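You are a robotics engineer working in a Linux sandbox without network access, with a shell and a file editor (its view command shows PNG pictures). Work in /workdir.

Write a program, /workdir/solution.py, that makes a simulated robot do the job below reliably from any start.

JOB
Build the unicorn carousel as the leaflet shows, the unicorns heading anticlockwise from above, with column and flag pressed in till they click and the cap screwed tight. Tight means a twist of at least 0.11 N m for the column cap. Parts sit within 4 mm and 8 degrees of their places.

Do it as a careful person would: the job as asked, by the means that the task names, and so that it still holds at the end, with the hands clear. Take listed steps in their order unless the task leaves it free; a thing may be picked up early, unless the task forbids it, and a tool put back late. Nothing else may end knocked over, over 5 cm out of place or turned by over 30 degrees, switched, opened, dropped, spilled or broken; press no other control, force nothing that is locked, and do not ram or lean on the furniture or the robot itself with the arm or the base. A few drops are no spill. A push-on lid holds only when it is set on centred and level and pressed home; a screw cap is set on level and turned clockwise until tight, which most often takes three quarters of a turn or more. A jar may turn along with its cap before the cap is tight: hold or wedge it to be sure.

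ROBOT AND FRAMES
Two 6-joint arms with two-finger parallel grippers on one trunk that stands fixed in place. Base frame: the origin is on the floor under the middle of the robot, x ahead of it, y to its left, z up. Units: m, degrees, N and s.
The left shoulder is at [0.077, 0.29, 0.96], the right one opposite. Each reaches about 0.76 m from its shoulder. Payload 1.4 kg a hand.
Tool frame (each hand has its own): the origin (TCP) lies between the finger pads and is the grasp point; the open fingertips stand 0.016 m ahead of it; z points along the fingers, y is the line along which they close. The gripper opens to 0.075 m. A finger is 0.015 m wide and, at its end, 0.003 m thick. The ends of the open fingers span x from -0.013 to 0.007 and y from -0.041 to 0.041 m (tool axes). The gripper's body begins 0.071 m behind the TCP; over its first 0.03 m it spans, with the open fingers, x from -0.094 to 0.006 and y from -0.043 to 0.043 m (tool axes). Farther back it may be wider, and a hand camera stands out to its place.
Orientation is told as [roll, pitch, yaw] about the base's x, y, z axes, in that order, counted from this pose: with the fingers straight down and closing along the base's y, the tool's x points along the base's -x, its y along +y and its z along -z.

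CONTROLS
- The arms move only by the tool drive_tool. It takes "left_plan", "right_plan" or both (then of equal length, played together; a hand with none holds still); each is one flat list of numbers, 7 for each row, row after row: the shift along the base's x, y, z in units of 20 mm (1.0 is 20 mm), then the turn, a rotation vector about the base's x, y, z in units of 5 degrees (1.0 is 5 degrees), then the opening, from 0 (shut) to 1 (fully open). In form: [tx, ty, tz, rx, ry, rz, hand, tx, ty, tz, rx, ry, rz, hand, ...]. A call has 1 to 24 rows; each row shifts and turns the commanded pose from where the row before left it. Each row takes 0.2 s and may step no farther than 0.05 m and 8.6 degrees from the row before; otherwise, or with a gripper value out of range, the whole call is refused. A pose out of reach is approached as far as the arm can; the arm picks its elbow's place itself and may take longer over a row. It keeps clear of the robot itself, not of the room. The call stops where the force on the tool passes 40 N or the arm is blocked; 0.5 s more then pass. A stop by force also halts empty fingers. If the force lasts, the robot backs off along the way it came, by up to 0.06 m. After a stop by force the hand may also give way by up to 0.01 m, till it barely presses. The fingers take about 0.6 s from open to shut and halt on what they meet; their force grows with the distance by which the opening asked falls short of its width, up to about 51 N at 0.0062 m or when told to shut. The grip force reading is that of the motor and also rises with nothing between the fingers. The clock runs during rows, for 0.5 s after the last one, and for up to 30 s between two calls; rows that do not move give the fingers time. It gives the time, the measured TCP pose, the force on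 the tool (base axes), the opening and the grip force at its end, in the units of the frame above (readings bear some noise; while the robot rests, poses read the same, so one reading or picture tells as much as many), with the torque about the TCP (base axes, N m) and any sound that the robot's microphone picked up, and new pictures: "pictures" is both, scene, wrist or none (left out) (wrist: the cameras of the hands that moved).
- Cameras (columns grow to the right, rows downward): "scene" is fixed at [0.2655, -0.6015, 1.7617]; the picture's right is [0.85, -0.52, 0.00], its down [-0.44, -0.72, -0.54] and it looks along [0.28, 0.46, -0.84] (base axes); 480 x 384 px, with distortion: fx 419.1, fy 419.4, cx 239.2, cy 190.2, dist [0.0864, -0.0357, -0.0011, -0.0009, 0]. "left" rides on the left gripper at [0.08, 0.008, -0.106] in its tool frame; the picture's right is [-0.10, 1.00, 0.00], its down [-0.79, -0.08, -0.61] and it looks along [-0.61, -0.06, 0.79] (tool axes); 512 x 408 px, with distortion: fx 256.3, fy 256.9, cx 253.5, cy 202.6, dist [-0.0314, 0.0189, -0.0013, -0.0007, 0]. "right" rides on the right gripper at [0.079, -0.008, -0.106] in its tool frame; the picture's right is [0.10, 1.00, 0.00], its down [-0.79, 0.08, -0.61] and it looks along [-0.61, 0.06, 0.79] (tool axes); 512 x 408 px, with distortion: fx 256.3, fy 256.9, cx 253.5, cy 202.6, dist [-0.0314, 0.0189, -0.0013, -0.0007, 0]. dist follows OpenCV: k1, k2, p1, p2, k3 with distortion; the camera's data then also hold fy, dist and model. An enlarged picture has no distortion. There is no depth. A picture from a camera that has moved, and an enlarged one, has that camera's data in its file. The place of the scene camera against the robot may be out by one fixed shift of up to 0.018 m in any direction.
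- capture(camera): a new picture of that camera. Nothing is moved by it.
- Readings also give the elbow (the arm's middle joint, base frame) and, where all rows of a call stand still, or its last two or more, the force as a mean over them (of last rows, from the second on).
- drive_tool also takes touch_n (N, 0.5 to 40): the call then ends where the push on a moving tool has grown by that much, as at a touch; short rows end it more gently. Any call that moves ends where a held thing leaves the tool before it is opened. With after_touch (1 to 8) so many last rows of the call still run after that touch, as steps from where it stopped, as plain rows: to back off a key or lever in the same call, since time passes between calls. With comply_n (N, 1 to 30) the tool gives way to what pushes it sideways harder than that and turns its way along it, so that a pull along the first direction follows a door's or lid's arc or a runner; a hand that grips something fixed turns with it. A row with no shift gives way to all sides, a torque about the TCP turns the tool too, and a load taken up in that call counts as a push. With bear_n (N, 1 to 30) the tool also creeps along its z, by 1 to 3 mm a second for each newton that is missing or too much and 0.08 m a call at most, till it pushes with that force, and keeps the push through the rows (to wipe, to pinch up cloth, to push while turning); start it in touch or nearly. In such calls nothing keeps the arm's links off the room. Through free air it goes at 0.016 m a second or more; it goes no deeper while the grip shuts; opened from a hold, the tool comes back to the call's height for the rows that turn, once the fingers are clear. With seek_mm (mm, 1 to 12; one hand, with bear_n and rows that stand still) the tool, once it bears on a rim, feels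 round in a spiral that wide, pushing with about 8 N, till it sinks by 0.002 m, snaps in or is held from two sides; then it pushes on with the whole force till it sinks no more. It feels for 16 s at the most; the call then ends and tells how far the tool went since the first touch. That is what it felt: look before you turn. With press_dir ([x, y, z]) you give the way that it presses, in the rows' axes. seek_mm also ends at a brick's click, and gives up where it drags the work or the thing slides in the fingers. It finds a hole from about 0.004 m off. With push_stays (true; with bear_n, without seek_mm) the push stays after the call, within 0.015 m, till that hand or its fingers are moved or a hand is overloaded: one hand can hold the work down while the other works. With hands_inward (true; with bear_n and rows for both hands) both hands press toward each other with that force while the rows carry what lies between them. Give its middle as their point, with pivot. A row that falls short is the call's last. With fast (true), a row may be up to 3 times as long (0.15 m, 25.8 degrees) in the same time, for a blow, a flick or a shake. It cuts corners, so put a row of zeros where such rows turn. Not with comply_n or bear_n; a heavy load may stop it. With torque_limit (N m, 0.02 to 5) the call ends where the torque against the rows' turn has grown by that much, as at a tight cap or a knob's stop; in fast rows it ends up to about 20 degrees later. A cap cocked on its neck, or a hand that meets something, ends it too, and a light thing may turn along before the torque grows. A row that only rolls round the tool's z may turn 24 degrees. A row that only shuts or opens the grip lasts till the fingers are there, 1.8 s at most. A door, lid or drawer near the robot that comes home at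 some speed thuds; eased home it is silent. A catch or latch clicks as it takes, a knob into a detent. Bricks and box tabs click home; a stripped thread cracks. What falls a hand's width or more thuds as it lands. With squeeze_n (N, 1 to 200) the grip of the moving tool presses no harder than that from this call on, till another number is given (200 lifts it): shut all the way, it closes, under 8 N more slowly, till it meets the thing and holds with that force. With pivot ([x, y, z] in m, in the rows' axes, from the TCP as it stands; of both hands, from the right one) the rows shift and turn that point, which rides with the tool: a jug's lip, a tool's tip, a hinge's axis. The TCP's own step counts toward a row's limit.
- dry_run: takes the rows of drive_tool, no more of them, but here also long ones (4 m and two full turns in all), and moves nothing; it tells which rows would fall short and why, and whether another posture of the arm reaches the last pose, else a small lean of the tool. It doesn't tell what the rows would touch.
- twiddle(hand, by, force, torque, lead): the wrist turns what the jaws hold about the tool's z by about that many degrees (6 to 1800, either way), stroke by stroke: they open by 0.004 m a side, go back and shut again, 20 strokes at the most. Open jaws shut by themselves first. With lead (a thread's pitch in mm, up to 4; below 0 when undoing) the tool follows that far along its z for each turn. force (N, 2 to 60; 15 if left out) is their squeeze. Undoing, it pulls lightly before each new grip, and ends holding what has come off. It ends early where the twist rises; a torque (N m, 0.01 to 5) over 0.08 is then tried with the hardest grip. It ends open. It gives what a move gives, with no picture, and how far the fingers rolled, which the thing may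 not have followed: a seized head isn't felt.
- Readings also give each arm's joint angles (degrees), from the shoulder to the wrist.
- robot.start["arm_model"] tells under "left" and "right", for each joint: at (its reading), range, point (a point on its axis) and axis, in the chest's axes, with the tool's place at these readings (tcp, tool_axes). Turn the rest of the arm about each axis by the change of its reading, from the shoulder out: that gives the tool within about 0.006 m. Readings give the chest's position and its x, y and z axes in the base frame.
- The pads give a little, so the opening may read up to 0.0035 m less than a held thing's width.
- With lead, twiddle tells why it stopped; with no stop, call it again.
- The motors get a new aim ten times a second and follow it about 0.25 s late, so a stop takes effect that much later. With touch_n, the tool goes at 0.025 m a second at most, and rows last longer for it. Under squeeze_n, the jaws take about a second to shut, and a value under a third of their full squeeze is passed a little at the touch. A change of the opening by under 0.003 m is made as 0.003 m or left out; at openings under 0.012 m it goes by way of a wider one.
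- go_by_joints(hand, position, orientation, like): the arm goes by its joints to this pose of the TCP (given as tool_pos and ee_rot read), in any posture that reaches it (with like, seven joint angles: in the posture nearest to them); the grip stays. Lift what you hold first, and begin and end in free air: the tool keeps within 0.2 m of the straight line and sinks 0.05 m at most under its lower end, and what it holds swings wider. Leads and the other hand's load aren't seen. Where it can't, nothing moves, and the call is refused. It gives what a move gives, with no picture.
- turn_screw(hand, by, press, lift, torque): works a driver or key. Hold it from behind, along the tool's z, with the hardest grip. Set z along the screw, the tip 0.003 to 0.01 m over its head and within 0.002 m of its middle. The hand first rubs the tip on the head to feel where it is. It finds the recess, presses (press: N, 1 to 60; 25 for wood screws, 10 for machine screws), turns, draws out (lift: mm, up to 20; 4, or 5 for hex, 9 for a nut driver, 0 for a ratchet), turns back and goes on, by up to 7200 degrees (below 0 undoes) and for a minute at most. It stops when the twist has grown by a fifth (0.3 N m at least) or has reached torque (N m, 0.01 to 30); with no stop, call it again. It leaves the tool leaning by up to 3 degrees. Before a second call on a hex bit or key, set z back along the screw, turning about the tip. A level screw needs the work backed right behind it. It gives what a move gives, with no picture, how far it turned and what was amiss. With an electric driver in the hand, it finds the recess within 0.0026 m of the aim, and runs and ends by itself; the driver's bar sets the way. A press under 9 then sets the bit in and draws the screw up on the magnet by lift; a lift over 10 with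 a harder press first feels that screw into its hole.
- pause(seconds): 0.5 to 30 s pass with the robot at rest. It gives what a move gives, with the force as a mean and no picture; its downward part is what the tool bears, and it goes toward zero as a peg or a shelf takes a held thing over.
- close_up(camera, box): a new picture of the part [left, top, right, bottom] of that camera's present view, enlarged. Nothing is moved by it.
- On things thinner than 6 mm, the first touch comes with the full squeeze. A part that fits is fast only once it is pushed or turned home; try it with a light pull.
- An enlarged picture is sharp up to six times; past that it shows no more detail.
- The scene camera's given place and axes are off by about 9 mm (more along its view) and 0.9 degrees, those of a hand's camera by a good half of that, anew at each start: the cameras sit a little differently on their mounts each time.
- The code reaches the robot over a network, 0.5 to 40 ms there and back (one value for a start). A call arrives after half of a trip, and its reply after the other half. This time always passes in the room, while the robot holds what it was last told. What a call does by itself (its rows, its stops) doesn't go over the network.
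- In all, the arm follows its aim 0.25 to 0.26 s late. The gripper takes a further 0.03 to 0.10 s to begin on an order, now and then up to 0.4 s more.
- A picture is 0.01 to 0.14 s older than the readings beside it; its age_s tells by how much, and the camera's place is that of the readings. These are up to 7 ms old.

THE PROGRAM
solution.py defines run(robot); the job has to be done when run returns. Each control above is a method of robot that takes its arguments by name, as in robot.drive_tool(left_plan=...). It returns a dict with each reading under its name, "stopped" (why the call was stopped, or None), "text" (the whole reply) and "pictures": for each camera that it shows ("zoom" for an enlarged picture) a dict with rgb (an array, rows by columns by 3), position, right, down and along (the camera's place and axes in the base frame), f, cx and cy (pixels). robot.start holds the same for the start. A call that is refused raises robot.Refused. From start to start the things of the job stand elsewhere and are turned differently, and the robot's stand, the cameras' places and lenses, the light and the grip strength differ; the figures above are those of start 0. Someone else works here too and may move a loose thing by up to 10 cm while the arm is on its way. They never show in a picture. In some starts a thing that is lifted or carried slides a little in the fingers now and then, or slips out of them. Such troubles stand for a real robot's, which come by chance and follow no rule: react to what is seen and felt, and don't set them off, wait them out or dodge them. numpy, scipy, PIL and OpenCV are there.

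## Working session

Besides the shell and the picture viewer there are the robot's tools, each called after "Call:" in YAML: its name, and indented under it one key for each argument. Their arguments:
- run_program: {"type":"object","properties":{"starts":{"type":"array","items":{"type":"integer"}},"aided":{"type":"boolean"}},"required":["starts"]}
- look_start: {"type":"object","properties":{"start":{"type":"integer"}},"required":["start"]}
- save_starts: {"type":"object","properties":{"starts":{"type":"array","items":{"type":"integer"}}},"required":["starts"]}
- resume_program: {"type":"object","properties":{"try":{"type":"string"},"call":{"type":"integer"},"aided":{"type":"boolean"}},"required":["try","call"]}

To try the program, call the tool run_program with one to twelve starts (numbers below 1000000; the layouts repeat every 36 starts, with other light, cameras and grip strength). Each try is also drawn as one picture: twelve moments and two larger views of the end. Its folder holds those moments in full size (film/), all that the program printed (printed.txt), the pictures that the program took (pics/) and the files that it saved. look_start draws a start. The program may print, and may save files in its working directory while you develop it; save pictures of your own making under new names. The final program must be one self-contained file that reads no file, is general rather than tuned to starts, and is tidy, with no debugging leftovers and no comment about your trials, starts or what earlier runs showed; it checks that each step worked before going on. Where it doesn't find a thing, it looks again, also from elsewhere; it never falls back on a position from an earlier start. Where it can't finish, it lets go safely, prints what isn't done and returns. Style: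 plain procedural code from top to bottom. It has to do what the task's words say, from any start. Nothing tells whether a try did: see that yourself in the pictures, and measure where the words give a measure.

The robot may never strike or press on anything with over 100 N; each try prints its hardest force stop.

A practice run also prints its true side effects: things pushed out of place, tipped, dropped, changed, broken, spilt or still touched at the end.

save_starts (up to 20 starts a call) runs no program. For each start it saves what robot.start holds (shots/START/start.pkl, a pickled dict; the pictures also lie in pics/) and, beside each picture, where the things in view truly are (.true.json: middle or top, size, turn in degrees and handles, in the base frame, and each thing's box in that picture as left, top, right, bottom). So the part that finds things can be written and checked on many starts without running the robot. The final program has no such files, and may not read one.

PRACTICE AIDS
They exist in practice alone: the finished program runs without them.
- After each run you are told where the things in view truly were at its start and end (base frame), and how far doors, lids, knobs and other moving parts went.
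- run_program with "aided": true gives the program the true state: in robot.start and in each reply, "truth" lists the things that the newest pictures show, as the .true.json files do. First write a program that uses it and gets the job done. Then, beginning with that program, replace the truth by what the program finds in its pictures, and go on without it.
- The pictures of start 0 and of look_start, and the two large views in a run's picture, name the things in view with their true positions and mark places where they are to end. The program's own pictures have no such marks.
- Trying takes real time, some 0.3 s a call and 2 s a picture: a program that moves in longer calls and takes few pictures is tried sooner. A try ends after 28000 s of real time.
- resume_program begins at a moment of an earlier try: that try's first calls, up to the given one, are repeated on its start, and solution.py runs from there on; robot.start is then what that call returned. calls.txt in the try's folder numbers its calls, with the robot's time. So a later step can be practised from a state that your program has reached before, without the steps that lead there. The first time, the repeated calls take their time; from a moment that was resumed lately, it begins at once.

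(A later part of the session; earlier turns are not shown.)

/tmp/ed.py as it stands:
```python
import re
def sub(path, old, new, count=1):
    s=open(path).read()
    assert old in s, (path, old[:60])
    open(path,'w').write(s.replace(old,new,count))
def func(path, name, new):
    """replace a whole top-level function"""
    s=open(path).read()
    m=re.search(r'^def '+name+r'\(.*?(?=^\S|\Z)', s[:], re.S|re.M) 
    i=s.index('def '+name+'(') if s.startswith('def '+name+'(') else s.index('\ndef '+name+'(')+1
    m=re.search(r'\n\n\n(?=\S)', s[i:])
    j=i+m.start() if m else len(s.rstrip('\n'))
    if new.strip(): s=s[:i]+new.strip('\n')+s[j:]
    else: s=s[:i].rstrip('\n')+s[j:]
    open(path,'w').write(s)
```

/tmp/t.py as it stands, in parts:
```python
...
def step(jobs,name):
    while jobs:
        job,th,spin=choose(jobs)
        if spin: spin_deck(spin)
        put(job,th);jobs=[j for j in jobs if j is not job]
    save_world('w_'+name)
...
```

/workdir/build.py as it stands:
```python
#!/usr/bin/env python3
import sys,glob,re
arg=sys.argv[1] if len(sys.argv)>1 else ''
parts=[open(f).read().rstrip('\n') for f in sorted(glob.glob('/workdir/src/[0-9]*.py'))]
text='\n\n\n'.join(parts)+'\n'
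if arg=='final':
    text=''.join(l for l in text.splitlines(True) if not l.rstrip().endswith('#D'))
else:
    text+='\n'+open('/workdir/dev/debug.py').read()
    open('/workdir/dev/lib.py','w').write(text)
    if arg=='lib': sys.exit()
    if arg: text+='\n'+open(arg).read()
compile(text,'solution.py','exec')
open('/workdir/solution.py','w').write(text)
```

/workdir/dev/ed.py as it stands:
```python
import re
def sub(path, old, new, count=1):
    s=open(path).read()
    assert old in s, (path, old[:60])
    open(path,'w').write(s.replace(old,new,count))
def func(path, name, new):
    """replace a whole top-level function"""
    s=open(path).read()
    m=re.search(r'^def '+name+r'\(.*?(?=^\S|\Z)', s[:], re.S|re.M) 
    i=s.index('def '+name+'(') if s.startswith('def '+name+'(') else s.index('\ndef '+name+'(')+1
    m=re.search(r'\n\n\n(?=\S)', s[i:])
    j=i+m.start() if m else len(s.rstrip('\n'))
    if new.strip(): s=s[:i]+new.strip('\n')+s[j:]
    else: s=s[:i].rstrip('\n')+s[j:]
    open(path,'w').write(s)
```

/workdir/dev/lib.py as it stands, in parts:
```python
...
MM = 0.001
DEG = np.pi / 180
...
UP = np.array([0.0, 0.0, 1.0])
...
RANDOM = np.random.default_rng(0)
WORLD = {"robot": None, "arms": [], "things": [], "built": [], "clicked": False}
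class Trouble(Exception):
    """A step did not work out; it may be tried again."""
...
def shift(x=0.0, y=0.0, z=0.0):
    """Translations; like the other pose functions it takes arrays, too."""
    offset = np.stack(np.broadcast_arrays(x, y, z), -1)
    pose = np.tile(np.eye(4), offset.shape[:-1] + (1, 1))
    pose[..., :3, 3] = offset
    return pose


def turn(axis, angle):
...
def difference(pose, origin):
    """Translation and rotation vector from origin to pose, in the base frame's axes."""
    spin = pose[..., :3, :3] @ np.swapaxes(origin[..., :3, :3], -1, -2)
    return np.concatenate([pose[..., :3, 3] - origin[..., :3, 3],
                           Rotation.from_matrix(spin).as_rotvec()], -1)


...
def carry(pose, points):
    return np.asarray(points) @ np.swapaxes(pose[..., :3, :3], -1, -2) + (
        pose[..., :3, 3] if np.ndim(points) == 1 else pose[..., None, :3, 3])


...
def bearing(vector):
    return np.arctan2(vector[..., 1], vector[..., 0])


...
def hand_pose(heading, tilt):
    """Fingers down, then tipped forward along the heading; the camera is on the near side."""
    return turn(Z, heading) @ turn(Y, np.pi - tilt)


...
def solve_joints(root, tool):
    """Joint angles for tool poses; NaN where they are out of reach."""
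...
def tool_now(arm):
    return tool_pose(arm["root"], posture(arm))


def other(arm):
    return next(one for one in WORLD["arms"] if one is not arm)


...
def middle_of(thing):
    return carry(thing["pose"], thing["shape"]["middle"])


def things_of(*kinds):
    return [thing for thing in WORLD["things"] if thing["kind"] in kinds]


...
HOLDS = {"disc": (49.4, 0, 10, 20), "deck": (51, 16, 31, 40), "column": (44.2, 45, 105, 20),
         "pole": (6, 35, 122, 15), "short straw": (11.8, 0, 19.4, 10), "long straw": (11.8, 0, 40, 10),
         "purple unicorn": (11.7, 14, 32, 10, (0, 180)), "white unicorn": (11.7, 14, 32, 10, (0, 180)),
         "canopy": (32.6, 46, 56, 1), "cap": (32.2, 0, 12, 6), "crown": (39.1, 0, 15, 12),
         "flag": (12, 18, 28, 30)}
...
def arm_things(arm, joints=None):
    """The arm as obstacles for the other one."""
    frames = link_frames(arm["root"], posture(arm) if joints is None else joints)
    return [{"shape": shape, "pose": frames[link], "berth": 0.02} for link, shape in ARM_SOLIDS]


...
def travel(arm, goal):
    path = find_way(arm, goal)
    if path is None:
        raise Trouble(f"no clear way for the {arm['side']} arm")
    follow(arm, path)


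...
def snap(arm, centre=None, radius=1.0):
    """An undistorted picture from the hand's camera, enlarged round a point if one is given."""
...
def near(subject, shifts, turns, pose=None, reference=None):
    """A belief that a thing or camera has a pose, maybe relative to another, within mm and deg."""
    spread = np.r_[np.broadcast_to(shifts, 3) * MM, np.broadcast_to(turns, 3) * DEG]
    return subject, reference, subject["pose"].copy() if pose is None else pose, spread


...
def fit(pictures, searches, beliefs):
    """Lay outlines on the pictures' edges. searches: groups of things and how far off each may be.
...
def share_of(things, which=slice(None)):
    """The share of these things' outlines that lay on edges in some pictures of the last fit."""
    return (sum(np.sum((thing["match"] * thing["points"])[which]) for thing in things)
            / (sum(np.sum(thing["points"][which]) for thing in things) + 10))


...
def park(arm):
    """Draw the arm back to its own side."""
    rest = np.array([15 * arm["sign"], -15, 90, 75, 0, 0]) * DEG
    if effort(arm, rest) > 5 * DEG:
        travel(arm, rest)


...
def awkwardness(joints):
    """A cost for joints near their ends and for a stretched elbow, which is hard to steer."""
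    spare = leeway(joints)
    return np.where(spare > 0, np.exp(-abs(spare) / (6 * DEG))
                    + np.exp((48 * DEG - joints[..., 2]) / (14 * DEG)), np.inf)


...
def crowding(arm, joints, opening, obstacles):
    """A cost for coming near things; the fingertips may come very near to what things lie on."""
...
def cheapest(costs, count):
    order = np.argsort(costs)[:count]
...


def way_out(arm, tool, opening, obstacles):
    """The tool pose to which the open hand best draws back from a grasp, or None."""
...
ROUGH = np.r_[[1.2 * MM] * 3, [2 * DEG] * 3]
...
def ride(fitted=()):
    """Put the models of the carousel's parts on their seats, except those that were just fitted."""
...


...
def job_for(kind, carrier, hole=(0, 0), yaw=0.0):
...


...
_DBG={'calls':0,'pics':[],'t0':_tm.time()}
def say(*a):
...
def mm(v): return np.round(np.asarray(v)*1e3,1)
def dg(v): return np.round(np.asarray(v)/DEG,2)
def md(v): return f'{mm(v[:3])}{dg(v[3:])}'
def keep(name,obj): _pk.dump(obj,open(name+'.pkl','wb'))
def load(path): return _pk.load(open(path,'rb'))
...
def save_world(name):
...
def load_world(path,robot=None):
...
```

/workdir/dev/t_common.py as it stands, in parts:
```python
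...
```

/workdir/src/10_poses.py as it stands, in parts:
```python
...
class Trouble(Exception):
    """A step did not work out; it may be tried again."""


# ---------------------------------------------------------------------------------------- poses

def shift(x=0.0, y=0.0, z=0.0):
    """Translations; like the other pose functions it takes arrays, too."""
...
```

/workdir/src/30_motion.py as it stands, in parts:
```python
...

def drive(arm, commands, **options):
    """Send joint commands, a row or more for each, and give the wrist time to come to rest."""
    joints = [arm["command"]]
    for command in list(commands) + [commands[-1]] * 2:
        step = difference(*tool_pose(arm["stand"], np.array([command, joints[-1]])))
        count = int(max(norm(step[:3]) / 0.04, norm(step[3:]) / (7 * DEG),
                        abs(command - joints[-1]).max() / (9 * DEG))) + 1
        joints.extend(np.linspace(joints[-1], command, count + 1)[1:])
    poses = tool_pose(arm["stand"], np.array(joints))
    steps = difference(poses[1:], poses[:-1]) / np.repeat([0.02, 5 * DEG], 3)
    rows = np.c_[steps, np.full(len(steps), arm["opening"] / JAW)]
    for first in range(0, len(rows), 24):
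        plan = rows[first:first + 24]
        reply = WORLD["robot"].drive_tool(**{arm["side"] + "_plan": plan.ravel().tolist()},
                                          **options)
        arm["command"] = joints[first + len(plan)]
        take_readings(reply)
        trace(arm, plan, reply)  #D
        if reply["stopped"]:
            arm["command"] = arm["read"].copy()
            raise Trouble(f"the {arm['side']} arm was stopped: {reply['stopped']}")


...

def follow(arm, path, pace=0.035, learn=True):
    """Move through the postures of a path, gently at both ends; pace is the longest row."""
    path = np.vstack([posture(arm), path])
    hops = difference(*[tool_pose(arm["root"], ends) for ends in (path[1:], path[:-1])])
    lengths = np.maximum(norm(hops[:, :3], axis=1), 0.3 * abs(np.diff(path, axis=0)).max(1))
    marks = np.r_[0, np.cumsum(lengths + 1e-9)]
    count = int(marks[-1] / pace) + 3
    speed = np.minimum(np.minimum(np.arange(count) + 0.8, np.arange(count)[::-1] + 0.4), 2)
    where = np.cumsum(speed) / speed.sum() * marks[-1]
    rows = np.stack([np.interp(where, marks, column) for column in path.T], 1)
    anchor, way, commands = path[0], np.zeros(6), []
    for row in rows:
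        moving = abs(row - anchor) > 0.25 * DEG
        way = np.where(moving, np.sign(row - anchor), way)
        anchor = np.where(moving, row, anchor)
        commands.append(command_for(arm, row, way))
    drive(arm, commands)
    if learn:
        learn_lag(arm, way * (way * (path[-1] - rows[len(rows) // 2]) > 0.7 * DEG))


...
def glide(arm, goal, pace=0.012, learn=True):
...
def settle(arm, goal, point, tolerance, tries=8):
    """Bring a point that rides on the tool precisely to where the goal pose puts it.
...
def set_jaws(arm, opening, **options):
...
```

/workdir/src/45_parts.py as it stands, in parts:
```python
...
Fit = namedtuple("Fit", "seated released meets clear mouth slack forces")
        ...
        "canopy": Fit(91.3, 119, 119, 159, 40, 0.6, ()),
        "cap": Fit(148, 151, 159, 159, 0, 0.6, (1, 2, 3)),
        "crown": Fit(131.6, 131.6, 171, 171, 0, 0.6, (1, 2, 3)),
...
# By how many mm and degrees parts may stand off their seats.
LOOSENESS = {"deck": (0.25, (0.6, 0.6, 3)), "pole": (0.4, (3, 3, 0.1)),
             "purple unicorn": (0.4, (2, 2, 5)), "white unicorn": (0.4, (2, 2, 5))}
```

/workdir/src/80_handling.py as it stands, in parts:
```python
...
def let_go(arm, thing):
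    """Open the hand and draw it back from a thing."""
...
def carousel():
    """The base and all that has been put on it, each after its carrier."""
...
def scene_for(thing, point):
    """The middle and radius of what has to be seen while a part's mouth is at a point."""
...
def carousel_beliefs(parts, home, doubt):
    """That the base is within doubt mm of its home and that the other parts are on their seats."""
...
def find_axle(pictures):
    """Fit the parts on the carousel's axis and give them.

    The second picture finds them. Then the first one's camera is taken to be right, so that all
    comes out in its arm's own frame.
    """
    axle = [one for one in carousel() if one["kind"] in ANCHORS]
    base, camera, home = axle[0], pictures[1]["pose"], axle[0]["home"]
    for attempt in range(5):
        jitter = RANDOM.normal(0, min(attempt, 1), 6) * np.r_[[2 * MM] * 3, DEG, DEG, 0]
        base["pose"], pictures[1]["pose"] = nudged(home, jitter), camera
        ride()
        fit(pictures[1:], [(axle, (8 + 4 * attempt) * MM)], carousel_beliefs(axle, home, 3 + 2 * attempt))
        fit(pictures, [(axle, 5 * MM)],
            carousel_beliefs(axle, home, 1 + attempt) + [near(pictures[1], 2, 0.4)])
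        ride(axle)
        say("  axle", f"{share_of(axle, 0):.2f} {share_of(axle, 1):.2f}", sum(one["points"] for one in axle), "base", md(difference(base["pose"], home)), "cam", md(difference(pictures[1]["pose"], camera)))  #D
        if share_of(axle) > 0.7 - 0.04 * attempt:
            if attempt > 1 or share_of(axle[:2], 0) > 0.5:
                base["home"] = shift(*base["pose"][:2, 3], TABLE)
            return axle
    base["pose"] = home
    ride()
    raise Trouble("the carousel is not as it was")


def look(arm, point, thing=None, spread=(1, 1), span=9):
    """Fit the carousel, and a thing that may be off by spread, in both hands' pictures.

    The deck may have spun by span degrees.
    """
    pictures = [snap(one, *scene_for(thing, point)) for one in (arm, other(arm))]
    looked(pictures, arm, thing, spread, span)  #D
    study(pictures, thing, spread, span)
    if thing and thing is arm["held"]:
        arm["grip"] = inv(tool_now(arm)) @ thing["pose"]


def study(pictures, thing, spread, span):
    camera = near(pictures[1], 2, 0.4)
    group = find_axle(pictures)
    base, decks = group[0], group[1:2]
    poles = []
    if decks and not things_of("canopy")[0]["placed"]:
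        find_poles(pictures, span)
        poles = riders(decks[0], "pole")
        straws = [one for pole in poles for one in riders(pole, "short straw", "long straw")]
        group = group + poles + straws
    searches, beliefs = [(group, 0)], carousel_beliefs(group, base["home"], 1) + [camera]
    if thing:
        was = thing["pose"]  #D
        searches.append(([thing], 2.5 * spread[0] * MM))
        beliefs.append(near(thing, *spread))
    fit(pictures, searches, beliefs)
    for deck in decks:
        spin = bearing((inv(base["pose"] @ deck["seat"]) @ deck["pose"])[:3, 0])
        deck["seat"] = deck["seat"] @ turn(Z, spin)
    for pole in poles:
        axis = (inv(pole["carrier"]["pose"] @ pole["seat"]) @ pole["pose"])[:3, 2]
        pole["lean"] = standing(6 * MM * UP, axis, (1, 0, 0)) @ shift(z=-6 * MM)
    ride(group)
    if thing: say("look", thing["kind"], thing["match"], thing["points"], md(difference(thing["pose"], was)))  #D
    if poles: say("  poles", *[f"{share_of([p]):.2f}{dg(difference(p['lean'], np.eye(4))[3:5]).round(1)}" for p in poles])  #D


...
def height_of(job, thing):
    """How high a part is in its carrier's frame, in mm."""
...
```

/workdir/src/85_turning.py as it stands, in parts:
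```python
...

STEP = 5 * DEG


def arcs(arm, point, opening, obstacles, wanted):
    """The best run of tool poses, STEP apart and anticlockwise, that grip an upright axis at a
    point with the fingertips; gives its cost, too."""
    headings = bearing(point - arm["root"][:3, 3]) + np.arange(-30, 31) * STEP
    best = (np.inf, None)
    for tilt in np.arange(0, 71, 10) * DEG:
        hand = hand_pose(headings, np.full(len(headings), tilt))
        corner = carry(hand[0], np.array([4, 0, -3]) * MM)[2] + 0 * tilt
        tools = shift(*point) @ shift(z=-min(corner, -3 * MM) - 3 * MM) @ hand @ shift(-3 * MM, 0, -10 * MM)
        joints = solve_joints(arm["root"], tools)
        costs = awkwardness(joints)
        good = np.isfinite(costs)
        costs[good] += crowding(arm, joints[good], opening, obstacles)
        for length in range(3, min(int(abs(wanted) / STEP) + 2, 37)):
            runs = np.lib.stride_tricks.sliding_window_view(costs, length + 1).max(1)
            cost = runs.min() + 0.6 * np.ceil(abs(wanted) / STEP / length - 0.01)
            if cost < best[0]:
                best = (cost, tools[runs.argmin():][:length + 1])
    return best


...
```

```bash
cd /workdir && python3 - <<'E'
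import sys;sys.path.insert(0,'dev')
from ed import *
sub('src/45_parts.py','"cap": Fit(148, 151, 159, 159, 0, 0.6, (1, 2, 3))','"cap": Fit(155.5, 155.5, 159, 159, 0, 0.6, (0, 0.5, 1))')
sub('src/30_motion.py','def follow(arm, path, pace=0.035, learn=True):','def follow(arm, path, pace=0.035, learn=True, **options):')
sub('src/30_motion.py','''    drive(arm, commands)
    if learn:''','''    drive(arm, commands, **options)
    if learn:''')
func('src/85_turning.py','arcs','''
def arcs(arm, point, opening, obstacles, wanted):
    """The best run of tool poses, STEP apart and anticlockwise, in which the fingertips grip an
    upright axis at a point; gives its cost, too."""
    headings = bearing(point - arm["root"][:3, 3]) + np.arange(-30, 31) * STEP
    best = (np.inf, None)
    for tilt in np.arange(0, 71, 10) * DEG:
        tools = (shift(*point) @ hand_pose(headings, np.full(len(headings), tilt))
                 @ shift(-3 * MM, 0, -10 * MM))
        joints = solve_joints(arm["root"], tools)
        costs = awkwardness(joints)
        good = np.isfinite(costs)
        costs[good] += crowding(arm, joints[good], opening, obstacles)
        for length in range(3, min(int(abs(wanted) / STEP) + 2, 37)):
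            runs = np.lib.stride_tricks.sliding_window_view(costs, length + 1).max(1)
            cost = runs.min() + 0.6 * np.ceil(abs(wanted) / STEP / length - 0.01)
            if cost < best[0]:
                best = (cost, tools[runs.argmin():][:length + 1])
    return best
''')
open('src/85_turning.py','a').write('''

def rim_grips(arm):
    """Tool poses in which the fingertips pinch the deck's rim from above and below; best first."""
    around, skew, dip = RANDOM.uniform((0, -25, 10), (360, 25, 25), (4000, 3)).T * DEG
    tools = (things_of("deck")[0]["pose"] @ turn(Z, around) @ shift(75 * MM, 0, 7.5 * MM)
             @ turn(Z, np.pi + skew) @ turn(Y, np.pi / 2 + dip)
             @ turn(Z, RANDOM.choice([-90, 90], len(dip)) * DEG)
             @ shift(-1.5 * MM, 0, (7.5 * np.sin(dip) - 12) * MM))
    joints = solve_joints(arm["root"], tools)
    costs = awkwardness(joints) + 2 * dip + abs(skew)
    good = cheapest(costs, 600)
    costs = costs[good] + crowding(arm, joints[good], 0.028, WORLD["things"])
    return [(costs[i], tools[good[i]]) for i in cheapest(costs, 12)]


def plan_screwing(point):
    """The arm that is to turn the cap, its strokes, and the pose in which the other one holds."""
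    best = (np.inf, None, None, None)
    for holder in WORLD["arms"]:
        for cost, tool in rim_grips(holder):
            busy = arm_things(holder, solve_joints(holder["root"], tool))
            more, tools = arcs(other(holder), point, 0.044, WORLD["things"] + [
                {**one, "kind": "arm"} for one in busy], 2 * np.pi)
            if way_out(holder, tool, 0.028, WORLD["things"]) is not None:
                best = min(best, (cost + more, other(holder), tools, tool), key=lambda plan: plan[0])
    if best[1] is None:
        raise Trouble("the cap cannot be reached for screwing")
    say("screwing", best[1]["side"], f"{best[0]:.1f}", len(best[2]), dg(np.arccos(-best[2][0, 2, 2])))  #D
    return best[1:]


def approach(arm, tool, opening, squeeze):
    """Bring the open hand round something that stays where it is."""
    set_jaws(arm, opening, squeeze_n=squeeze)
    travel(arm, solve_joints(arm["root"], way_out(arm, tool, opening, WORLD["things"])))
    glide(arm, tool)
''')
E
cat > dev/t_x.py <<'E'
def truth(arm):
    T=WORLD['robot'].capture(camera='scene');_DBG['calls']+=1
    L=T.get('truth');L=L['things'] if isinstance(L,dict) else L
    return L
def tell(tag):
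    L=truth(None);d={t['name']:t for t in L}
    say(tag,*[f"{n[-6:]} {d[n]['centre']} {d[n]['yaw']} t{d[n].get('tilt')}" for n in ('column cap','carousel deck','carousel base','striped canopy') if n in d],[{k:v for k,v in d[n].items() if k not in('name','centre','size','yaw','tilt','foot_top_z','box')} for n in ('column cap',) if n in d])
def run(robot):
    load_world('/workdir/runs/042_start5/w_canopy.pkl',robot);_DBG['draw']=1
    things_of('canopy')[0]['seat'][2,3]=91.3*MM;ride()
    try:
        step([job_for('cap',things_of('column')[0])],'cap')
        tell('placed')
        cap=things_of('cap')[0];point=carry(cap['pose'],9*MM*UP)
        arm,tools,hold=plan_screwing(point);holder=other(arm)
        park(arm)
        approach(holder,hold,.028,8);settle(holder,hold,np.array([0,0,.012]),np.r_[MM,MM,.6*MM,[2*DEG]*3],4)
        set_jaws(holder,0);say('held',mm(holder['width']),md(difference(tool_now(holder),hold)));tell('held')
        approach(arm,tools[-1],.044,8)
        save_world('w_hold');keep('plan',(arm['side'],tools,hold))
    except Trouble as e: print('TROUBLE',e)
E
cat dev/t_common.py dev/t_x.py > /tmp/t.py; ./build.py /tmp/t.py
```

```text
(no output)
```

Call:
resume_program:
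  try: "042_start5"
  call: 869
  aided: true

```text
start 5: the program ran to its end; ended at 1760 s after 46 calls; force stops 0; side effects: merry deck is still touched; picture: runs/044_start5/film.png
truly, at the start (base frame, m): carousel base middle [0.47, -0.022, 0.763], turned -72.0 degrees; bearing disc middle [0.449, -0.552, 0.745], turned 178.0 degrees; carousel deck middle [0.598, -0.414, 0.764], turned 131.0 degrees; carousel pole middle [0.427, -0.277, 0.811], turned -90.0 degrees; long straw middle [0.625, -0.027, 0.76], turned -78.0 degrees; foam unicorn middle [0.382, 0.332, 0.779], turned 175.0 degrees; carousel pole middle [0.427, -0.327, 0.811], turned -90.0 degrees; short straw middle [0.625, -0.132, 0.749], turned 160.0 degrees; foam unicorn middle [0.377, 0.282, 0.779], turned 175.0 degrees; carousel pole middle [0.427, -0.377, 0.811], turned -90.0 degrees; long straw middle [0.437, -0.454, 0.769], turned 39.0 degrees; foam unicorn middle [0.372, 0.232, 0.779], turned 175.0 degrees; carousel pole middle [0.427, -0.427, 0.811], turned -90.0 degrees; short straw middle [0.401, -0.173, 0.749], turned -17.0 degrees; foam unicorn middle [0.367, 0.182, 0.779], turned 175.0 degrees; striped canopy middle [0.582, 0.334, 0.774], turned -23.0 degrees
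truly, at the end (base frame, m): carousel base middle [0.47, -0.023, 0.763], turned -72.0 degrees; carousel deck middle [0.47, -0.022, 0.788], turned -137.0 degrees; carousel pole middle [0.508, -0.062, 0.838], turned 61.0 degrees; long straw middle [0.429, -0.06, 0.808], turned 111.0 degrees; foam unicorn middle [0.51, 0.018, 0.843], turned 136.0 degrees; short straw middle [0.432, 0.019, 0.796], turned 84.0 degrees; foam unicorn middle [0.431, 0.018, 0.822], turned -136.0 degrees; carousel pole middle [0.43, -0.06, 0.838], turned 77.0 degrees; long straw middle [0.511, 0.016, 0.807], turned 175.0 degrees; foam unicorn middle [0.431, -0.06, 0.844], turned -48.0 degrees; carousel pole middle [0.432, 0.019, 0.837], turned -151.0 degrees; short straw middle [0.508, -0.063, 0.797], turned 122.0 degrees; foam unicorn middle [0.509, -0.062, 0.823], turned 45.0 degrees; striped canopy middle [0.47, -0.021, 0.909], turned -93.0 degrees; striped column middle [0.47, -0.021, 0.869], turned -33.0 degrees; column cap middle [0.47, -0.019, 0.957], turned -68.0 degrees
```

```bash
cd /workdir && ./lg "" "poles\|gap\|settled\|axle" 260 | tail -n +8 | head -50; tail -1 runs/044*/calls.txt
```

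```text
[11|1705] right [33.39 20.42 91.53 20.9  -1.15  0.28] r c0.00 al 48 z 15 op 0
[13|1705] look cap [0.89 0.89] [107  80] [ 4.3  3.4 -3.2][0.26 0.4  0.03]
[13|1705] aim 0 [ -6.4  -8.6 -10. ][ 0.43 -0.17  0.  ]
[21|1719] look cap [0.9  0.86] [120  85] [ 0.3  0.3 -0.1][ 0.13  0.09 -0.  ]
[21|1719] aim 1 [0.2 0.9 0.3][-0.19 -0.19  0.01]
[24|1722] look cap [0.89 0.86] [118  87] [ 0.2  0.1 -0.1][-0.03  0.05  0.  ]
[24|1722] aim 2 [-0.3  0.1  0.1][-0.32 -0.81  0.  ]
[25|1725] plunge -4.3 [ 0.    0.77 -0.09  0.21 -0.    0.08] [-3.9  -2.8   0.5  -0.06 -0.02  0.01]
[27|1725] look cap [0.88 0.87] [120  82] [0.2 0.  0. ][ 0.14 -1.31 -0.01]
[27|1725] engage [-0.08 -0.06 -3.82]
[28|1727] lower 0 -0.2 [ 0.2  0.  -0.2][ 0.07  0.1  -0.01] [ 0.8   0.1   0.4  -0.03  0.01  0.02]
[30|1727] look cap [0.91 0.87] [120  84] [0.1 0.  0. ][ 0.   -0.05 -0.01]
[30|1727] seat 0 [-0.23  0.02 -0.31]
[30|1727] BEFORE [-0.1 -0.2 -0.3][ 0.13 -0.06 -0.  ]
[34|1731] look cap [0.88 0.89] [131 121] [-1.5  1.2 -0.3][-0.01 -0.23 -0.47]
[34|1731] SEAT [0.88 0.89] [-0.2 -0.2 -0.3][0.25 0.08 0.  ]
[34|1731] saved w_cap
[35|1731] placed l deck [0.469, -0.023, 0.787] -137.0 t0 l base [0.47, -0.023, 0.763] -72.0 t0 canopy [0.469, -0.023, 0.909] -93.0 t0 []
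[35|1731] screwing left 3.2 25 70.0
[42|1752] held 15.8 [-0.   0.1 -0.5][-0.27 -0.28 -0.64]
[43|1752] held l deck [0.47, -0.022, 0.788] -137.0 t1 l base [0.47, -0.023, 0.763] -72.0 t0 canopy [0.47, -0.021, 0.909] -93.0 t1 []
[46|1760] saved w_hold
915 1760.5 s drive_tool
```

```bash
cd /workdir && cat > dev/t_y.py <<'E'
def tell(tag,arm):
    T=WORLD['robot'].capture(camera=arm['side']);_DBG['calls']+=1;L=T.get('truth');L=L['things'] if isinstance(L,dict) else L
    T=WORLD['robot'].capture(camera='scene');_DBG['calls']+=1;L2=T.get('truth');L=L+(L2['things'] if isinstance(L2,dict) else L2)
    d={t['name']:t for t in L}
    say(tag,*[f"{n[-4:]} {np.round(np.array(d[n]['centre'])*1000).astype(int)} {d[n]['yaw']:.0f} t{d[n].get('tilt')}" for n in ('column cap','carousel deck','carousel base') if n in d],*[{k:v for k,v in d[n].items() if k not in('name','centre','size','yaw','tilt','foot_top_z','box')} for n in ('column cap',) if n in d])
def run(robot):
    load_world('/workdir/runs/044_start5/w_hold.pkl',robot);side,tools,hold=load('/workdir/runs/044_start5/plan.pkl')
    arm=[a for a in WORLD['arms'] if a['side']==side][0];holder=other(arm)
    tools=shift(0,.004,0)@tools[::-1]
    try:
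        for k in range(7):
            settle(arm,tools[0],np.zeros(3),ROUGH,2)
            set_jaws(arm,0,squeeze_n=8);tell(f'grip {mm(arm["width"])}',arm)
            for part in (tools[1:13],tools[13:]):
                follow(arm,solve_joints(arm['root'],shift(z=-2*MM)@part),.011,learn=False)
                tell(f'  {md(difference(tool_now(arm),part[-1]))} {arm["wrench"][5]} {holder["wrench"]}',arm)
            set_jaws(arm,.044)
            follow(arm,solve_joints(arm['root'],tools[::-1][1:]),.02)
            tools=shift(z=-1*MM*(k<4))@tools
    except Trouble as e: print('TROUBLE',e)
E
cat dev/t_common.py dev/t_y.py > /tmp/t.py; ./build.py /tmp/t.py
```

```text
(no output)
```

Call:
resume_program:
  try: "044_start5"
  call: 915
  aided: true

```text
start 5: the program ran to its end; ended at 1971 s after 89 calls; force stops 0; side effects: merry deck is still touched; merry cap is still touched; picture: runs/045_start5/film.png
truly, at the start (base frame, m): carousel base middle [0.47, -0.022, 0.763], turned -72.0 degrees; bearing disc middle [0.449, -0.552, 0.745], turned 178.0 degrees; carousel deck middle [0.598, -0.414, 0.764], turned 131.0 degrees; carousel pole middle [0.427, -0.277, 0.811], turned -90.0 degrees; long straw middle [0.625, -0.027, 0.76], turned -78.0 degrees; foam unicorn middle [0.382, 0.332, 0.779], turned 175.0 degrees; carousel pole middle [0.427, -0.327, 0.811], turned -90.0 degrees; short straw middle [0.625, -0.132, 0.749], turned 160.0 degrees; foam unicorn middle [0.377, 0.282, 0.779], turned 175.0 degrees; carousel pole middle [0.427, -0.377, 0.811], turned -90.0 degrees; long straw middle [0.437, -0.454, 0.769], turned 39.0 degrees; foam unicorn middle [0.372, 0.232, 0.779], turned 175.0 degrees; carousel pole middle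 [0.427, -0.427, 0.811], turned -90.0 degrees; short straw middle [0.401, -0.173, 0.749], turned -17.0 degrees; foam unicorn middle [0.367, 0.182, 0.779], turned 175.0 degrees; striped canopy middle [0.582, 0.334, 0.774], turned -23.0 degrees
truly, at the end (base frame, m): carousel base middle [0.492, -0.031, 0.763], turned -74.0 degrees; carousel deck middle [0.491, -0.03, 0.79], turned -176.0 degrees; carousel pole middle [0.49, -0.08, 0.843], turned 20.0 degrees; long straw middle [0.434, -0.033, 0.806], turned 72.0 degrees; foam unicorn middle [0.542, -0.016, 0.849], turned 95.0 degrees; carousel pole middle [0.542, -0.019, 0.842], turned 79.0 degrees; short straw middle [0.486, 0.027, 0.795], turned 43.0 degrees; foam unicorn middle [0.481, 0.03, 0.82], turned -177.0 degrees; carousel pole middle [0.432, -0.03, 0.836], turned 38.0 degrees; long straw middle [0.545, -0.022, 0.813], turned 133.0 degrees; foam unicorn middle [0.432, -0.031, 0.842], turned -87.0 degrees; carousel pole middle [0.481, 0.032, 0.834], turned 170.0 degrees; foam unicorn middle [0.493, -0.082, 0.829], turned 5.0 degrees; striped canopy middle [0.483, -0.02, 0.911], turned -131.0 degrees; striped column middle [0.486, -0.024, 0.871], turned -72.0 degrees; column cap middle [0.48, -0.017, 0.952], turned -17.0 degrees
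TROUBLE the left arm was stopped: stopped in row 16 (right hand): the held thing left the tool; the commanded pose is now the measured one
```

```bash
cd /workdir && ./lg "" "poles\|gap\|settled\|axle" 260
```

```text
[5|1767] grip 31.9 deck [470 -22 788] -137 t1 base [470 -23 763] -72 t0
[9|1777]   [-0.8  2.7  0.2][-0.23  0.08  0.49] 0.06 [ 0.8  -0.7   0.1   0.03 -0.03  0.01] deck [470 -22 788] -137 t1 base [470 -22 763] -72 t0
[13|1788]   [3.6 3.3 0. ][ 0.09 -0.95  0.35] 0.1 [ 0.2  -0.8  -0.2   0.04 -0.01  0.01] deck [470 -22 788] -139 t1 base [470 -22 763] -72 t0
[22|1807] grip 31.9 deck [470 -22 788] -138 t1 base [470 -22 763] -72 t0
[26|1818]   [-0.1 -0.   0.4][-0.27 -0.16 -0.09] 0.11 [ 0.   -0.7  -0.3   0.01 -0.02 -0.05] deck [470 -21 788] -139 t1 base [470 -22 763] -72 t0
[30|1828]   [2.  0.6 0.3][-0.56 -0.56  0.02] 0.1 [-0.1  -1.3   0.5   0.   -0.02  0.03] deck [470 -21 788] -139 t1 base [470 -22 763] -72 t0
[38|1846] grip 31.6 deck [470 -21 788] -139 t1 base [470 -22 763] -72 t0
[42|1856]   [ 0.4  1.  -0.1][-0.14  0.23  0.42] 0.1 [-0.2  -0.5  -0.7   0.04 -0.07  0.03] deck [470 -21 788] -139 t1 base [470 -22 763] -72 t0
[46|1866]   [ 2.5  1.4 -0.3][-0.08 -0.46  0.15] 0.11 [ 0.   -0.3  -0.5   0.02 -0.01  0.  ] deck [470 -21 788] -139 t1 base [470 -22 763] -72 t0
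[54|1884] grip 31.9 deck [470 -21 788] -139 t1 base [470 -22 763] -72 t0
[58|1894]   [0.3 0.9 0.1][-0.39  0.51 -0.02] 0.11 [-0.5  -0.7  -0.7   0.01 -0.03  0.01] deck [470 -21 788] -139 t1 base [470 -22 763] -72 t0
[62|1904]   [3.1 1.2 0.2][ 0.23 -0.03 -0.09] 0.06 [ 0.8   0.4  -0.1   0.02  0.02  0.  ] deck [471 -21 788] -140 t1 base [470 -22 763] -72 t0
[69|1920] grip 31.9 deck [470 -21 788] -139 t1 base [470 -21 763] -72 t0
[73|1930]   [1.4 1.4 0.4][-0.07  0.2   0.02] 0.1 [ 0.   -0.1  -0.3  -0.01 -0.01 -0.02] deck [470 -21 788] -139 t1 base [470 -21 763] -72 t0
[77|1940]   [4.6 1.5 0.4][ 0.01 -0.24  0.12] 0.12 [-0.3  -0.4   0.3   0.04 -0.01  0.  ] deck [471 -21 788] -140 t1 base [470 -21 763] -72 t0
[84|1956] grip 31.6 deck [471 -21 788] -140 t1 base [471 -21 763] -72 t0
[88|1967]   [5.7 4.8 0.3][-0.01  0.3   1.62] 0.3 [-1.7  0.6 -0.6  0.  -0.1  0. ] deck [484 -25 790] -161 t5 base [485 -26 763] -73 t0
[89|1971] EVENT left ['stopped in row 16 (right hand): the held thing left the tool; the commanded pose is now the measured one']
```

```bash
cd /workdir && python3 - <<'E'
import sys;sys.path.insert(0,'dev')
from ed import *
sub('src/10_poses.py','''    """A step did not work out; it may be tried again."""
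''','''    """A step did not work out; it may be tried again."""


class Stopped(Trouble):
    """The robot ended a move early."""
''')
sub('src/30_motion.py','''            raise Trouble(f"the {arm['side']} arm was stopped''','''            raise Stopped(f"the {arm['side']} arm was stopped''')
sub('src/80_handling.py','''def look(arm, point, thing=None, spread=(1, 1), span=9):
    """Fit the carousel, and a thing that may be off by spread, in both hands' pictures.

    The deck may have spun by span degrees.
    """
    pictures = [snap(one, *scene_for(thing, point)) for one in (arm, other(arm))]''','''def look(arm, point, thing=None, spread=(1, 1), span=9, alone=False):
    """Fit the carousel, and a thing that may be off by spread, in both hands' pictures or in this
    one's alone. The deck may have spun by span degrees."""
    pictures = [snap(one, *scene_for(thing, point)) for one in (arm, other(arm))[:2 - alone]]''')
sub('src/80_handling.py','''    camera = near(pictures[1], 2, 0.4)
''','''    cameras = [near(picture, 2, 0.4) for picture in pictures[1:]]
''')
sub('src/80_handling.py','''base["home"], 1) + [camera]''','''base["home"], 1) + cameras''')
sub('src/80_handling.py','''    base, camera, home = axle[0], pictures[1]["pose"], axle[0]["home"]''','''    base, camera, home = axle[0], pictures[-1]["pose"], axle[0]["home"]''')
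sub('src/80_handling.py','''        base["pose"], pictures[1]["pose"] = nudged''','''        base["pose"], pictures[-1]["pose"] = nudged''')
sub('src/80_handling.py','''        fit(pictures[1:], [(axle''','''        fit(pictures[-1:], [(axle''')
sub('src/80_handling.py','''        fit(pictures, [(axle, 5 * MM)],
            carousel_beliefs(axle, home, 1 + attempt) + [near(pictures[1], 2, 0.4)])''','''        fit(pictures, [(axle, 5 * MM)], carousel_beliefs(axle, home, 1 + attempt)
            + [near(picture, 2, 0.4) for picture in pictures[1:]])''')
sub('src/80_handling.py','''{share_of(axle, 1):.2f}''','''{share_of(axle, -1):.2f}''')
sub('src/80_handling.py','''md(difference(pictures[1]["pose"], camera))''','''md(difference(pictures[-1]["pose"], camera))''')
sub('src/80_handling.py','''    The second picture finds them.''','''    The last picture finds them.''')
open('src/85_turning.py','a').write('''

def screw_stroke(arm, tools):
    """Grip the cap and turn it along a run of tool poses; gives the angle and whether the twist
    came up to the limit."""
    settle(arm, tools[0], np.zeros(3), ROUGH, 2)
    set_jaws(arm, 0)
    if abs(arm["width"] / MM - HOLDS["cap"][0]) > 4:
        raise Trouble("the hand is not holding the cap properly")
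    start, tight = tool_now(arm), False
    sinking = shift(z=-MM - np.arange(len(tools)) * STEP * LEAD)
    try:
        follow(arm, solve_joints(arm["root"], sinking @ tools)[1:], 0.012, False, torque_limit=TWIST)
    except Stopped as stop:
        tight = "torque" in str(stop)
        if not tight:
            raise
    angle = -difference(tool_now(arm), start)[5]
    say("screw", dg(angle), tight, mm(arm["width"]), arm["wrench"][5], other(arm)["wrench"][:3], mm(other(arm)["width"]))  #D
    set_jaws(arm, 0.044)
    return angle, tight


def screw_cap():
    """Hold the deck by its rim and turn the cap till the twist comes up twice in a row."""
    cap = things_of("cap")[0]
    planned = carry(cap["pose"], 6 * MM * UP)
    arm, tools, hold = plan_screwing(planned)
    holder, tools = other(arm), tools[::-1]
    park(arm)
    approach(holder, hold, 0.028, 8)
    settle(holder, hold, 12 * MM * UP, np.r_[MM, MM, 0.6 * MM, [2 * DEG] * 3], 4)
    set_jaws(holder, 0)
    if not 0.01 < holder["width"] < 0.02:
        raise Trouble("the hand is not holding the deck's rim")
    approach(arm, shift(z=6 * MM) @ tools[0], 0.044, 10)
    stops = 0
    for _ in range(25):
        look(arm, middle_of(cap), cap, ((0.3, 0.3, 2), 0.5), alone=True)
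        cap["seat"][2, 3] = np.clip(height_of({"carrier": cap["carrier"]}, cap), 148, 156) * MM
        run = shift(*carry(cap["pose"], 9.5 * MM * UP) - planned) @ tools
        say("cap at", mm(cap["seat"][2, 3]), mm(cap["pose"][:3, 3] - carousel()[0]["pose"][:3, 3]))  #D
        angle, tight = screw_stroke(arm, run)
        _DBG.get("tell", lambda *a: 0)("after", arm)  #D
        cap["seat"][2, 3] = max(cap["seat"][2, 3] - angle * LEAD, 148 * MM)
        stops = stops + 1 if tight else 0
        if stops > 1 and angle < 25 * DEG:
            break
        follow(arm, solve_joints(arm["root"], run[round(angle / STEP)::-1]), 0.025)
    let_go(arm, cap)
    set_jaws(holder, 0.028)
    glide(holder, way_out(holder, tool_now(holder), 0.028, WORLD["things"]))
    if stops < 2:
        raise Trouble("the cap does not get tight")
''')
sub('src/85_turning.py','STEP = 5 * DEG\n','''STEP = 5 * DEG
LEAD = 4 * MM / (2 * np.pi)                 # the cap's way down for each radian
TWIST = 0.15                                # N m, with some to spare over the 0.11 asked
''')
E
cat > dev/t_y.py <<'E'
def tell(tag,arm):
    T=WORLD['robot'].capture(camera='scene');_DBG['calls']+=1;L=T.get('truth');L=L['things'] if isinstance(L,dict) else L
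    d={t['name']:t for t in L}
    say(tag,*[f"{n[-4:]} {np.round(np.array(d[n]['centre'])*1000).astype(int)} {d[n]['yaw']:.0f} t{d[n].get('tilt')}" for n in ('column cap','carousel deck','carousel base') if n in d])
def run(robot):
    load_world('/workdir/runs/044_start5/w_cap.pkl',robot);_DBG['tell']=tell;_DBG['draw']=1
    try:
        screw_cap();save_world('w_tight')
    except Trouble as e: print('TROUBLE',e)
E
cat dev/t_common.py dev/t_y.py > /tmp/t.py; ./build.py /tmp/t.py
```

```text
(no output)
```

Call:
resume_program:
  try: "044_start5"
  call: 903
  aided: true

```text
start 5: the program crashed; ended at 1764 s after 12 calls; force stops 0; side effects: merry deck is still touched; picture: runs/046_start5/film.png
truly, at the start (base frame, m): carousel base middle [0.47, -0.022, 0.763], turned -72.0 degrees; bearing disc middle [0.449, -0.552, 0.745], turned 178.0 degrees; carousel deck middle [0.598, -0.414, 0.764], turned 131.0 degrees; carousel pole middle [0.427, -0.277, 0.811], turned -90.0 degrees; long straw middle [0.625, -0.027, 0.76], turned -78.0 degrees; foam unicorn middle [0.382, 0.332, 0.779], turned 175.0 degrees; carousel pole middle [0.427, -0.327, 0.811], turned -90.0 degrees; short straw middle [0.625, -0.132, 0.749], turned 160.0 degrees; foam unicorn middle [0.377, 0.282, 0.779], turned 175.0 degrees; carousel pole middle [0.427, -0.377, 0.811], turned -90.0 degrees; long straw middle [0.437, -0.454, 0.769], turned 39.0 degrees; foam unicorn middle [0.372, 0.232, 0.779], turned 175.0 degrees; carousel pole middle [0.427, -0.427, 0.811], turned -90.0 degrees; short straw middle [0.401, -0.173, 0.749], turned -17.0 degrees; foam unicorn middle [0.367, 0.182, 0.779], turned 175.0 degrees; striped canopy middle [0.582, 0.334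, 0.774], turned -23.0 degrees
truly, at the end (base frame, m): carousel base middle [0.47, -0.023, 0.763], turned -72.0 degrees; carousel deck middle [0.469, -0.023, 0.788], turned -137.0 degrees; carousel pole middle [0.507, -0.064, 0.837], turned 60.0 degrees; long straw middle [0.428, -0.061, 0.807], turned 111.0 degrees; foam unicorn middle [0.509, 0.016, 0.843], turned 136.0 degrees; short straw middle [0.432, 0.018, 0.796], turned 84.0 degrees; foam unicorn middle [0.431, 0.017, 0.822], turned -136.0 degrees; carousel pole middle [0.428, -0.061, 0.837], turned 76.0 degrees; long straw middle [0.51, 0.015, 0.807], turned 174.0 degrees; foam unicorn middle [0.43, -0.062, 0.843], turned -48.0 degrees; carousel pole middle [0.431, 0.018, 0.837], turned -152.0 degrees; foam unicorn middle [0.508, -0.063, 0.823], turned 45.0 degrees; striped canopy middle [0.469, -0.023, 0.909], turned -93.0 degrees; striped column middle [0.469, -0.023, 0.869], turned -33.0 degrees; column cap middle [0.469, -0.022, 0.956], turned -68.0 degrees; roof flag middle [0.602, 0.103, 0.747], turned 125.0 degrees
Traceback (most recent call last):
  File "solution.py", line 2472, in run
    screw_cap();save_world('w_tight')
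    ~~~~~~~~~^^
  File "solution.py", line 2316, in screw_cap
    look(arm, middle_of(cap), cap, ((0.3, 0.3, 2), 0.5), alone=True)
    ~~~~^^^^^^^^^^^^^^^^^^^^^^^^^^^^^^^^^^^^^^^^^^^^^^^^^^^^^^^^^^^^
  File "solution.py", line 1989, in look
    study(pictures, thing, spread, span)
    ~~~~~^^^^^^^^^^^^^^^^^^^^^^^^^^^^^^^
  File "solution.py", line 2007, in study
    searches.append(([thing], 2.5 * spread[0] * MM))
                              ~~~~^~~~~~~~~~~
TypeError: can't multiply sequence by non-int of type 'float'
```

```bash
cd /workdir && ./lg "" "poles\|gap\|settled\|look cap" 200; tail -1 runs/046*/calls.txt
```

```text
[0|1731] screwing left 3.2 25 70.0
[12|1764]   axle 0.68 0.68 [283] base [-0.   0.2 -0.3][-0.05  0.01 -0.  ] cam [0. 0. 0.][-0. -0.  0.]
[12|1764]   axle 0.68 0.68 [283] base [-0.   0.3 -0.3][-0.04  0.01 -0.  ] cam [0. 0. 0.][-0. -0.  0.]
915 1764.1 s close_up
```

```bash
cd /workdir && python3 - <<'E'
import sys;sys.path.insert(0,'dev')
from ed import *
sub('src/85_turning.py','look(arm, middle_of(cap), cap, ((0.3, 0.3, 2), 0.5), alone=True)','look(arm, middle_of(cap), alone=True)')
sub('src/85_turning.py','''height_of({"carrier": cap["carrier"]}, cap)''','''height_of(cap, cap)''')
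sub('src/45_parts.py','''"pole": (0.4, (3, 3, 0.1)),
''','''"pole": (0.4, (3, 3, 0.1)),
             "canopy": (0.5, 0.7), "cap": ((0.3, 0.3, 1.5), 0.5),
''')
E
cat dev/t_common.py dev/t_y.py > /tmp/t.py; ./build.py /tmp/t.py
```

```text
(no output)
```

Call:
resume_program:
  try: "044_start5"
  call: 903
  aided: true

```text
start 5: the program ran to its end; ended at 1989 s after 80 calls; force stops 0; side effects: merry deck is still touched; merry cap is still touched; picture: runs/047_start5/film.png
truly, at the start (base frame, m): carousel base middle [0.47, -0.022, 0.763], turned -72.0 degrees; bearing disc middle [0.449, -0.552, 0.745], turned 178.0 degrees; carousel deck middle [0.598, -0.414, 0.764], turned 131.0 degrees; carousel pole middle [0.427, -0.277, 0.811], turned -90.0 degrees; long straw middle [0.625, -0.027, 0.76], turned -78.0 degrees; foam unicorn middle [0.382, 0.332, 0.779], turned 175.0 degrees; carousel pole middle [0.427, -0.327, 0.811], turned -90.0 degrees; short straw middle [0.625, -0.132, 0.749], turned 160.0 degrees; foam unicorn middle [0.377, 0.282, 0.779], turned 175.0 degrees; carousel pole middle [0.427, -0.377, 0.811], turned -90.0 degrees; long straw middle [0.437, -0.454, 0.769], turned 39.0 degrees; foam unicorn middle [0.372, 0.232, 0.779], turned 175.0 degrees; carousel pole middle [0.427, -0.427, 0.811], turned -90.0 degrees; short straw middle [0.401, -0.173, 0.749], turned -17.0 degrees; foam unicorn middle [0.367, 0.182, 0.779], turned 175.0 degrees; striped canopy middle [0.582, 0.334, 0.774], turned -23.0 degrees
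truly, at the end (base frame, m): carousel base middle [0.496, -0.045, 0.763], turned -80.0 degrees; carousel deck middle [0.495, -0.044, 0.79], turned -171.0 degrees; carousel pole middle [0.496, -0.092, 0.845], turned 24.0 degrees; long straw middle [0.437, -0.051, 0.806], turned 77.0 degrees; foam unicorn middle [0.54, -0.026, 0.85], turned 106.0 degrees; short straw middle [0.484, 0.012, 0.794], turned 46.0 degrees; foam unicorn middle [0.479, 0.015, 0.819], turned -174.0 degrees; carousel pole middle [0.432, -0.047, 0.835], turned 42.0 degrees; long straw middle [0.546, -0.032, 0.814], turned 145.0 degrees; foam unicorn middle [0.431, -0.047, 0.841], turned -83.0 degrees; carousel pole middle [0.478, 0.018, 0.833], turned 175.0 degrees; striped canopy middle [0.482, -0.034, 0.911], turned -127.0 degrees; striped column middle [0.487, -0.037, 0.871], turned -67.0 degrees; column cap middle [0.479, -0.03, 0.952], turned -12.0 degrees; roof flag middle [0.602, 0.103, 0.747], turned 125.0 degrees; carousel second parts board middle [0.49, -0.351, 0.753], turned -90.0 degrees
TROUBLE the carousel is not as it was
```

```bash
cd /workdir && ./lg "" "poles\|gap\|settled\|look cap" 200; tail -1 runs/047*/calls.txt
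```

```text
[0|1731] screwing left 3.2 25 70.0
[12|1765]   axle 0.68 0.68 [285] base [-0.2  0.1 -0.1][-0.05 -0.05 -0.  ] cam [0. 0. 0.][-0.  0. -0.]
[12|1765]   axle 0.69 0.69 [284] base [-0.6  0.  -0.2][-0.04 -0.03 -0.  ] cam [0. 0. 0.][-0.  0. -0.]
[12|1765] cap at 155.4 [ -0.9   1.1 204.5]
[19|1792] screw 119.52 False 31.9 0.09 [1.4 0.  0.2] 15.2
[21|1794] after  cap [469 -22 955] 173 t0 deck [469 -23 788] -139 t0 base [470 -23 763] -72 t0
[24|1803]   axle 0.70 0.70 [279] base [ 0.2 -0.5  0. ][-0.02 -0.04 -0.  ] cam [0. 0. 0.][-0. -0.  0.]
[24|1803] cap at 154.5 [ -1.1   1.1 203.6]
[31|1829] screw 119.95 False 31.6 0.09 [ 0.9 -0.5  0.5] 14.9
[33|1831] after  cap [468 -22 954] 53 t1 deck [469 -23 788] -139 t1 base [470 -23 763] -72 t0
[36|1840]   axle 0.70 0.70 [286] base [ 0.1 -0.5 -0. ][-0.04 -0.05 -0.  ] cam [0. 0. 0.][-0.  0. -0.]
[36|1840]   axle 0.63 0.63 [282] base [-3.5 -1.1 -0.3][ 0.09 -0.11 -0.  ] cam [0. 0. 0.][-0.  0. -0.]
[36|1840]   axle 0.69 0.69 [284] base [-0.1 -0.9 -0.1][-0.07 -0.05 -0.  ] cam [0. 0. 0.][-0.  0. -0.]
[36|1840] cap at 153.5 [ -1.1   1.8 202.5]
[41|1864] screw 120.13 False 31.6 0.1 [ 0.9 -0.2  0.3] 14.9
[43|1865] after  cap [470 -23 953] -66 t0 deck [470 -23 788] -140 t0 base [470 -23 763] -72 t0
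[46|1875]   axle 0.74 0.74 [277] base [ 0.2 -0.1 -0.1][-0.05 -0.03 -0.  ] cam [0. 0. 0.][-0. -0.  0.]
[46|1875] cap at 152.4 [ -0.8   1.3 201.5]
[53|1900] screw 119.08 False 31.9 0.1 [0.2 0.3 0.5] 14.9
[55|1902] after  cap [470 -22 952] 176 t0 deck [470 -23 788] -140 t0 base [470 -23 763] -72 t0
[58|1911]   axle 0.72 0.72 [275] base [ 0.6 -0.3 -0.3][-0.05  0.02 -0.  ] cam [0. 0. 0.][-0.  0.  0.]
[58|1911] cap at 151.3 [  0.    1.5 200.3]
[63|1935] screw 120.72 False 31.6 0.07 [ 0.  -0.6 -0.3] 14.9
[65|1937] after  cap [470 -23 951] 56 t0 deck [470 -23 788] -141 t0 base [470 -23 763] -72 t0
[68|1946]   axle 0.69 0.69 [276] base [ 0.4 -0.5 -0.2][-0.04  0.03 -0.  ] cam [0. 0. 0.][-0.  0. -0.]
[68|1946]   axle 0.72 0.72 [275] base [ 1.1 -0.7 -0.1][-0.07 -0.01 -0.  ] cam [0. 0. 0.][-0.  0. -0.]
[68|1946] cap at 150.2 [  0.1   1.5 199.3]
[75|1978] screw 118.85 False 31.3 0.17 [-0.2  0.2 -0.1] 14.6
[77|1979] after  cap [480 -28 953] -15 t8 deck [493 -46 791] -174 t8 base [494 -47 763] -82 t0
[80|1989]   axle 0.44 0.44 [274] base [ 1.2 -3.4 -0.9][0.4  0.16 0.  ] cam [0. 0. 0.][-0. -0.  0.]
[80|1989]   axle 0.41 0.41 [276] base [ 3.3 -7.8 -0.9][0.13 0.09 0.  ] cam [0. 0. 0.][-0. -0.  0.]
[80|1989]   axle 0.23 0.23 [272] base [3.4 0.9 1.5][-0.15  0.11 -0.  ] cam [0. 0. 0.][-0. -0.  0.]
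[80|1989]   axle 0.40 0.40 [277] base [ 4.1 -9.5 -1.1][-0.02  0.03  0.  ] cam [0. 0. 0.][-0. -0.  0.]
[80|1989]   axle 0.45 0.45 [277] base [  9.8 -12.   -0.3][-0.18 -0.03 -0.  ] cam [0. 0. 0.][-0. -0.  0.]
983 1988.8 s close_up
```

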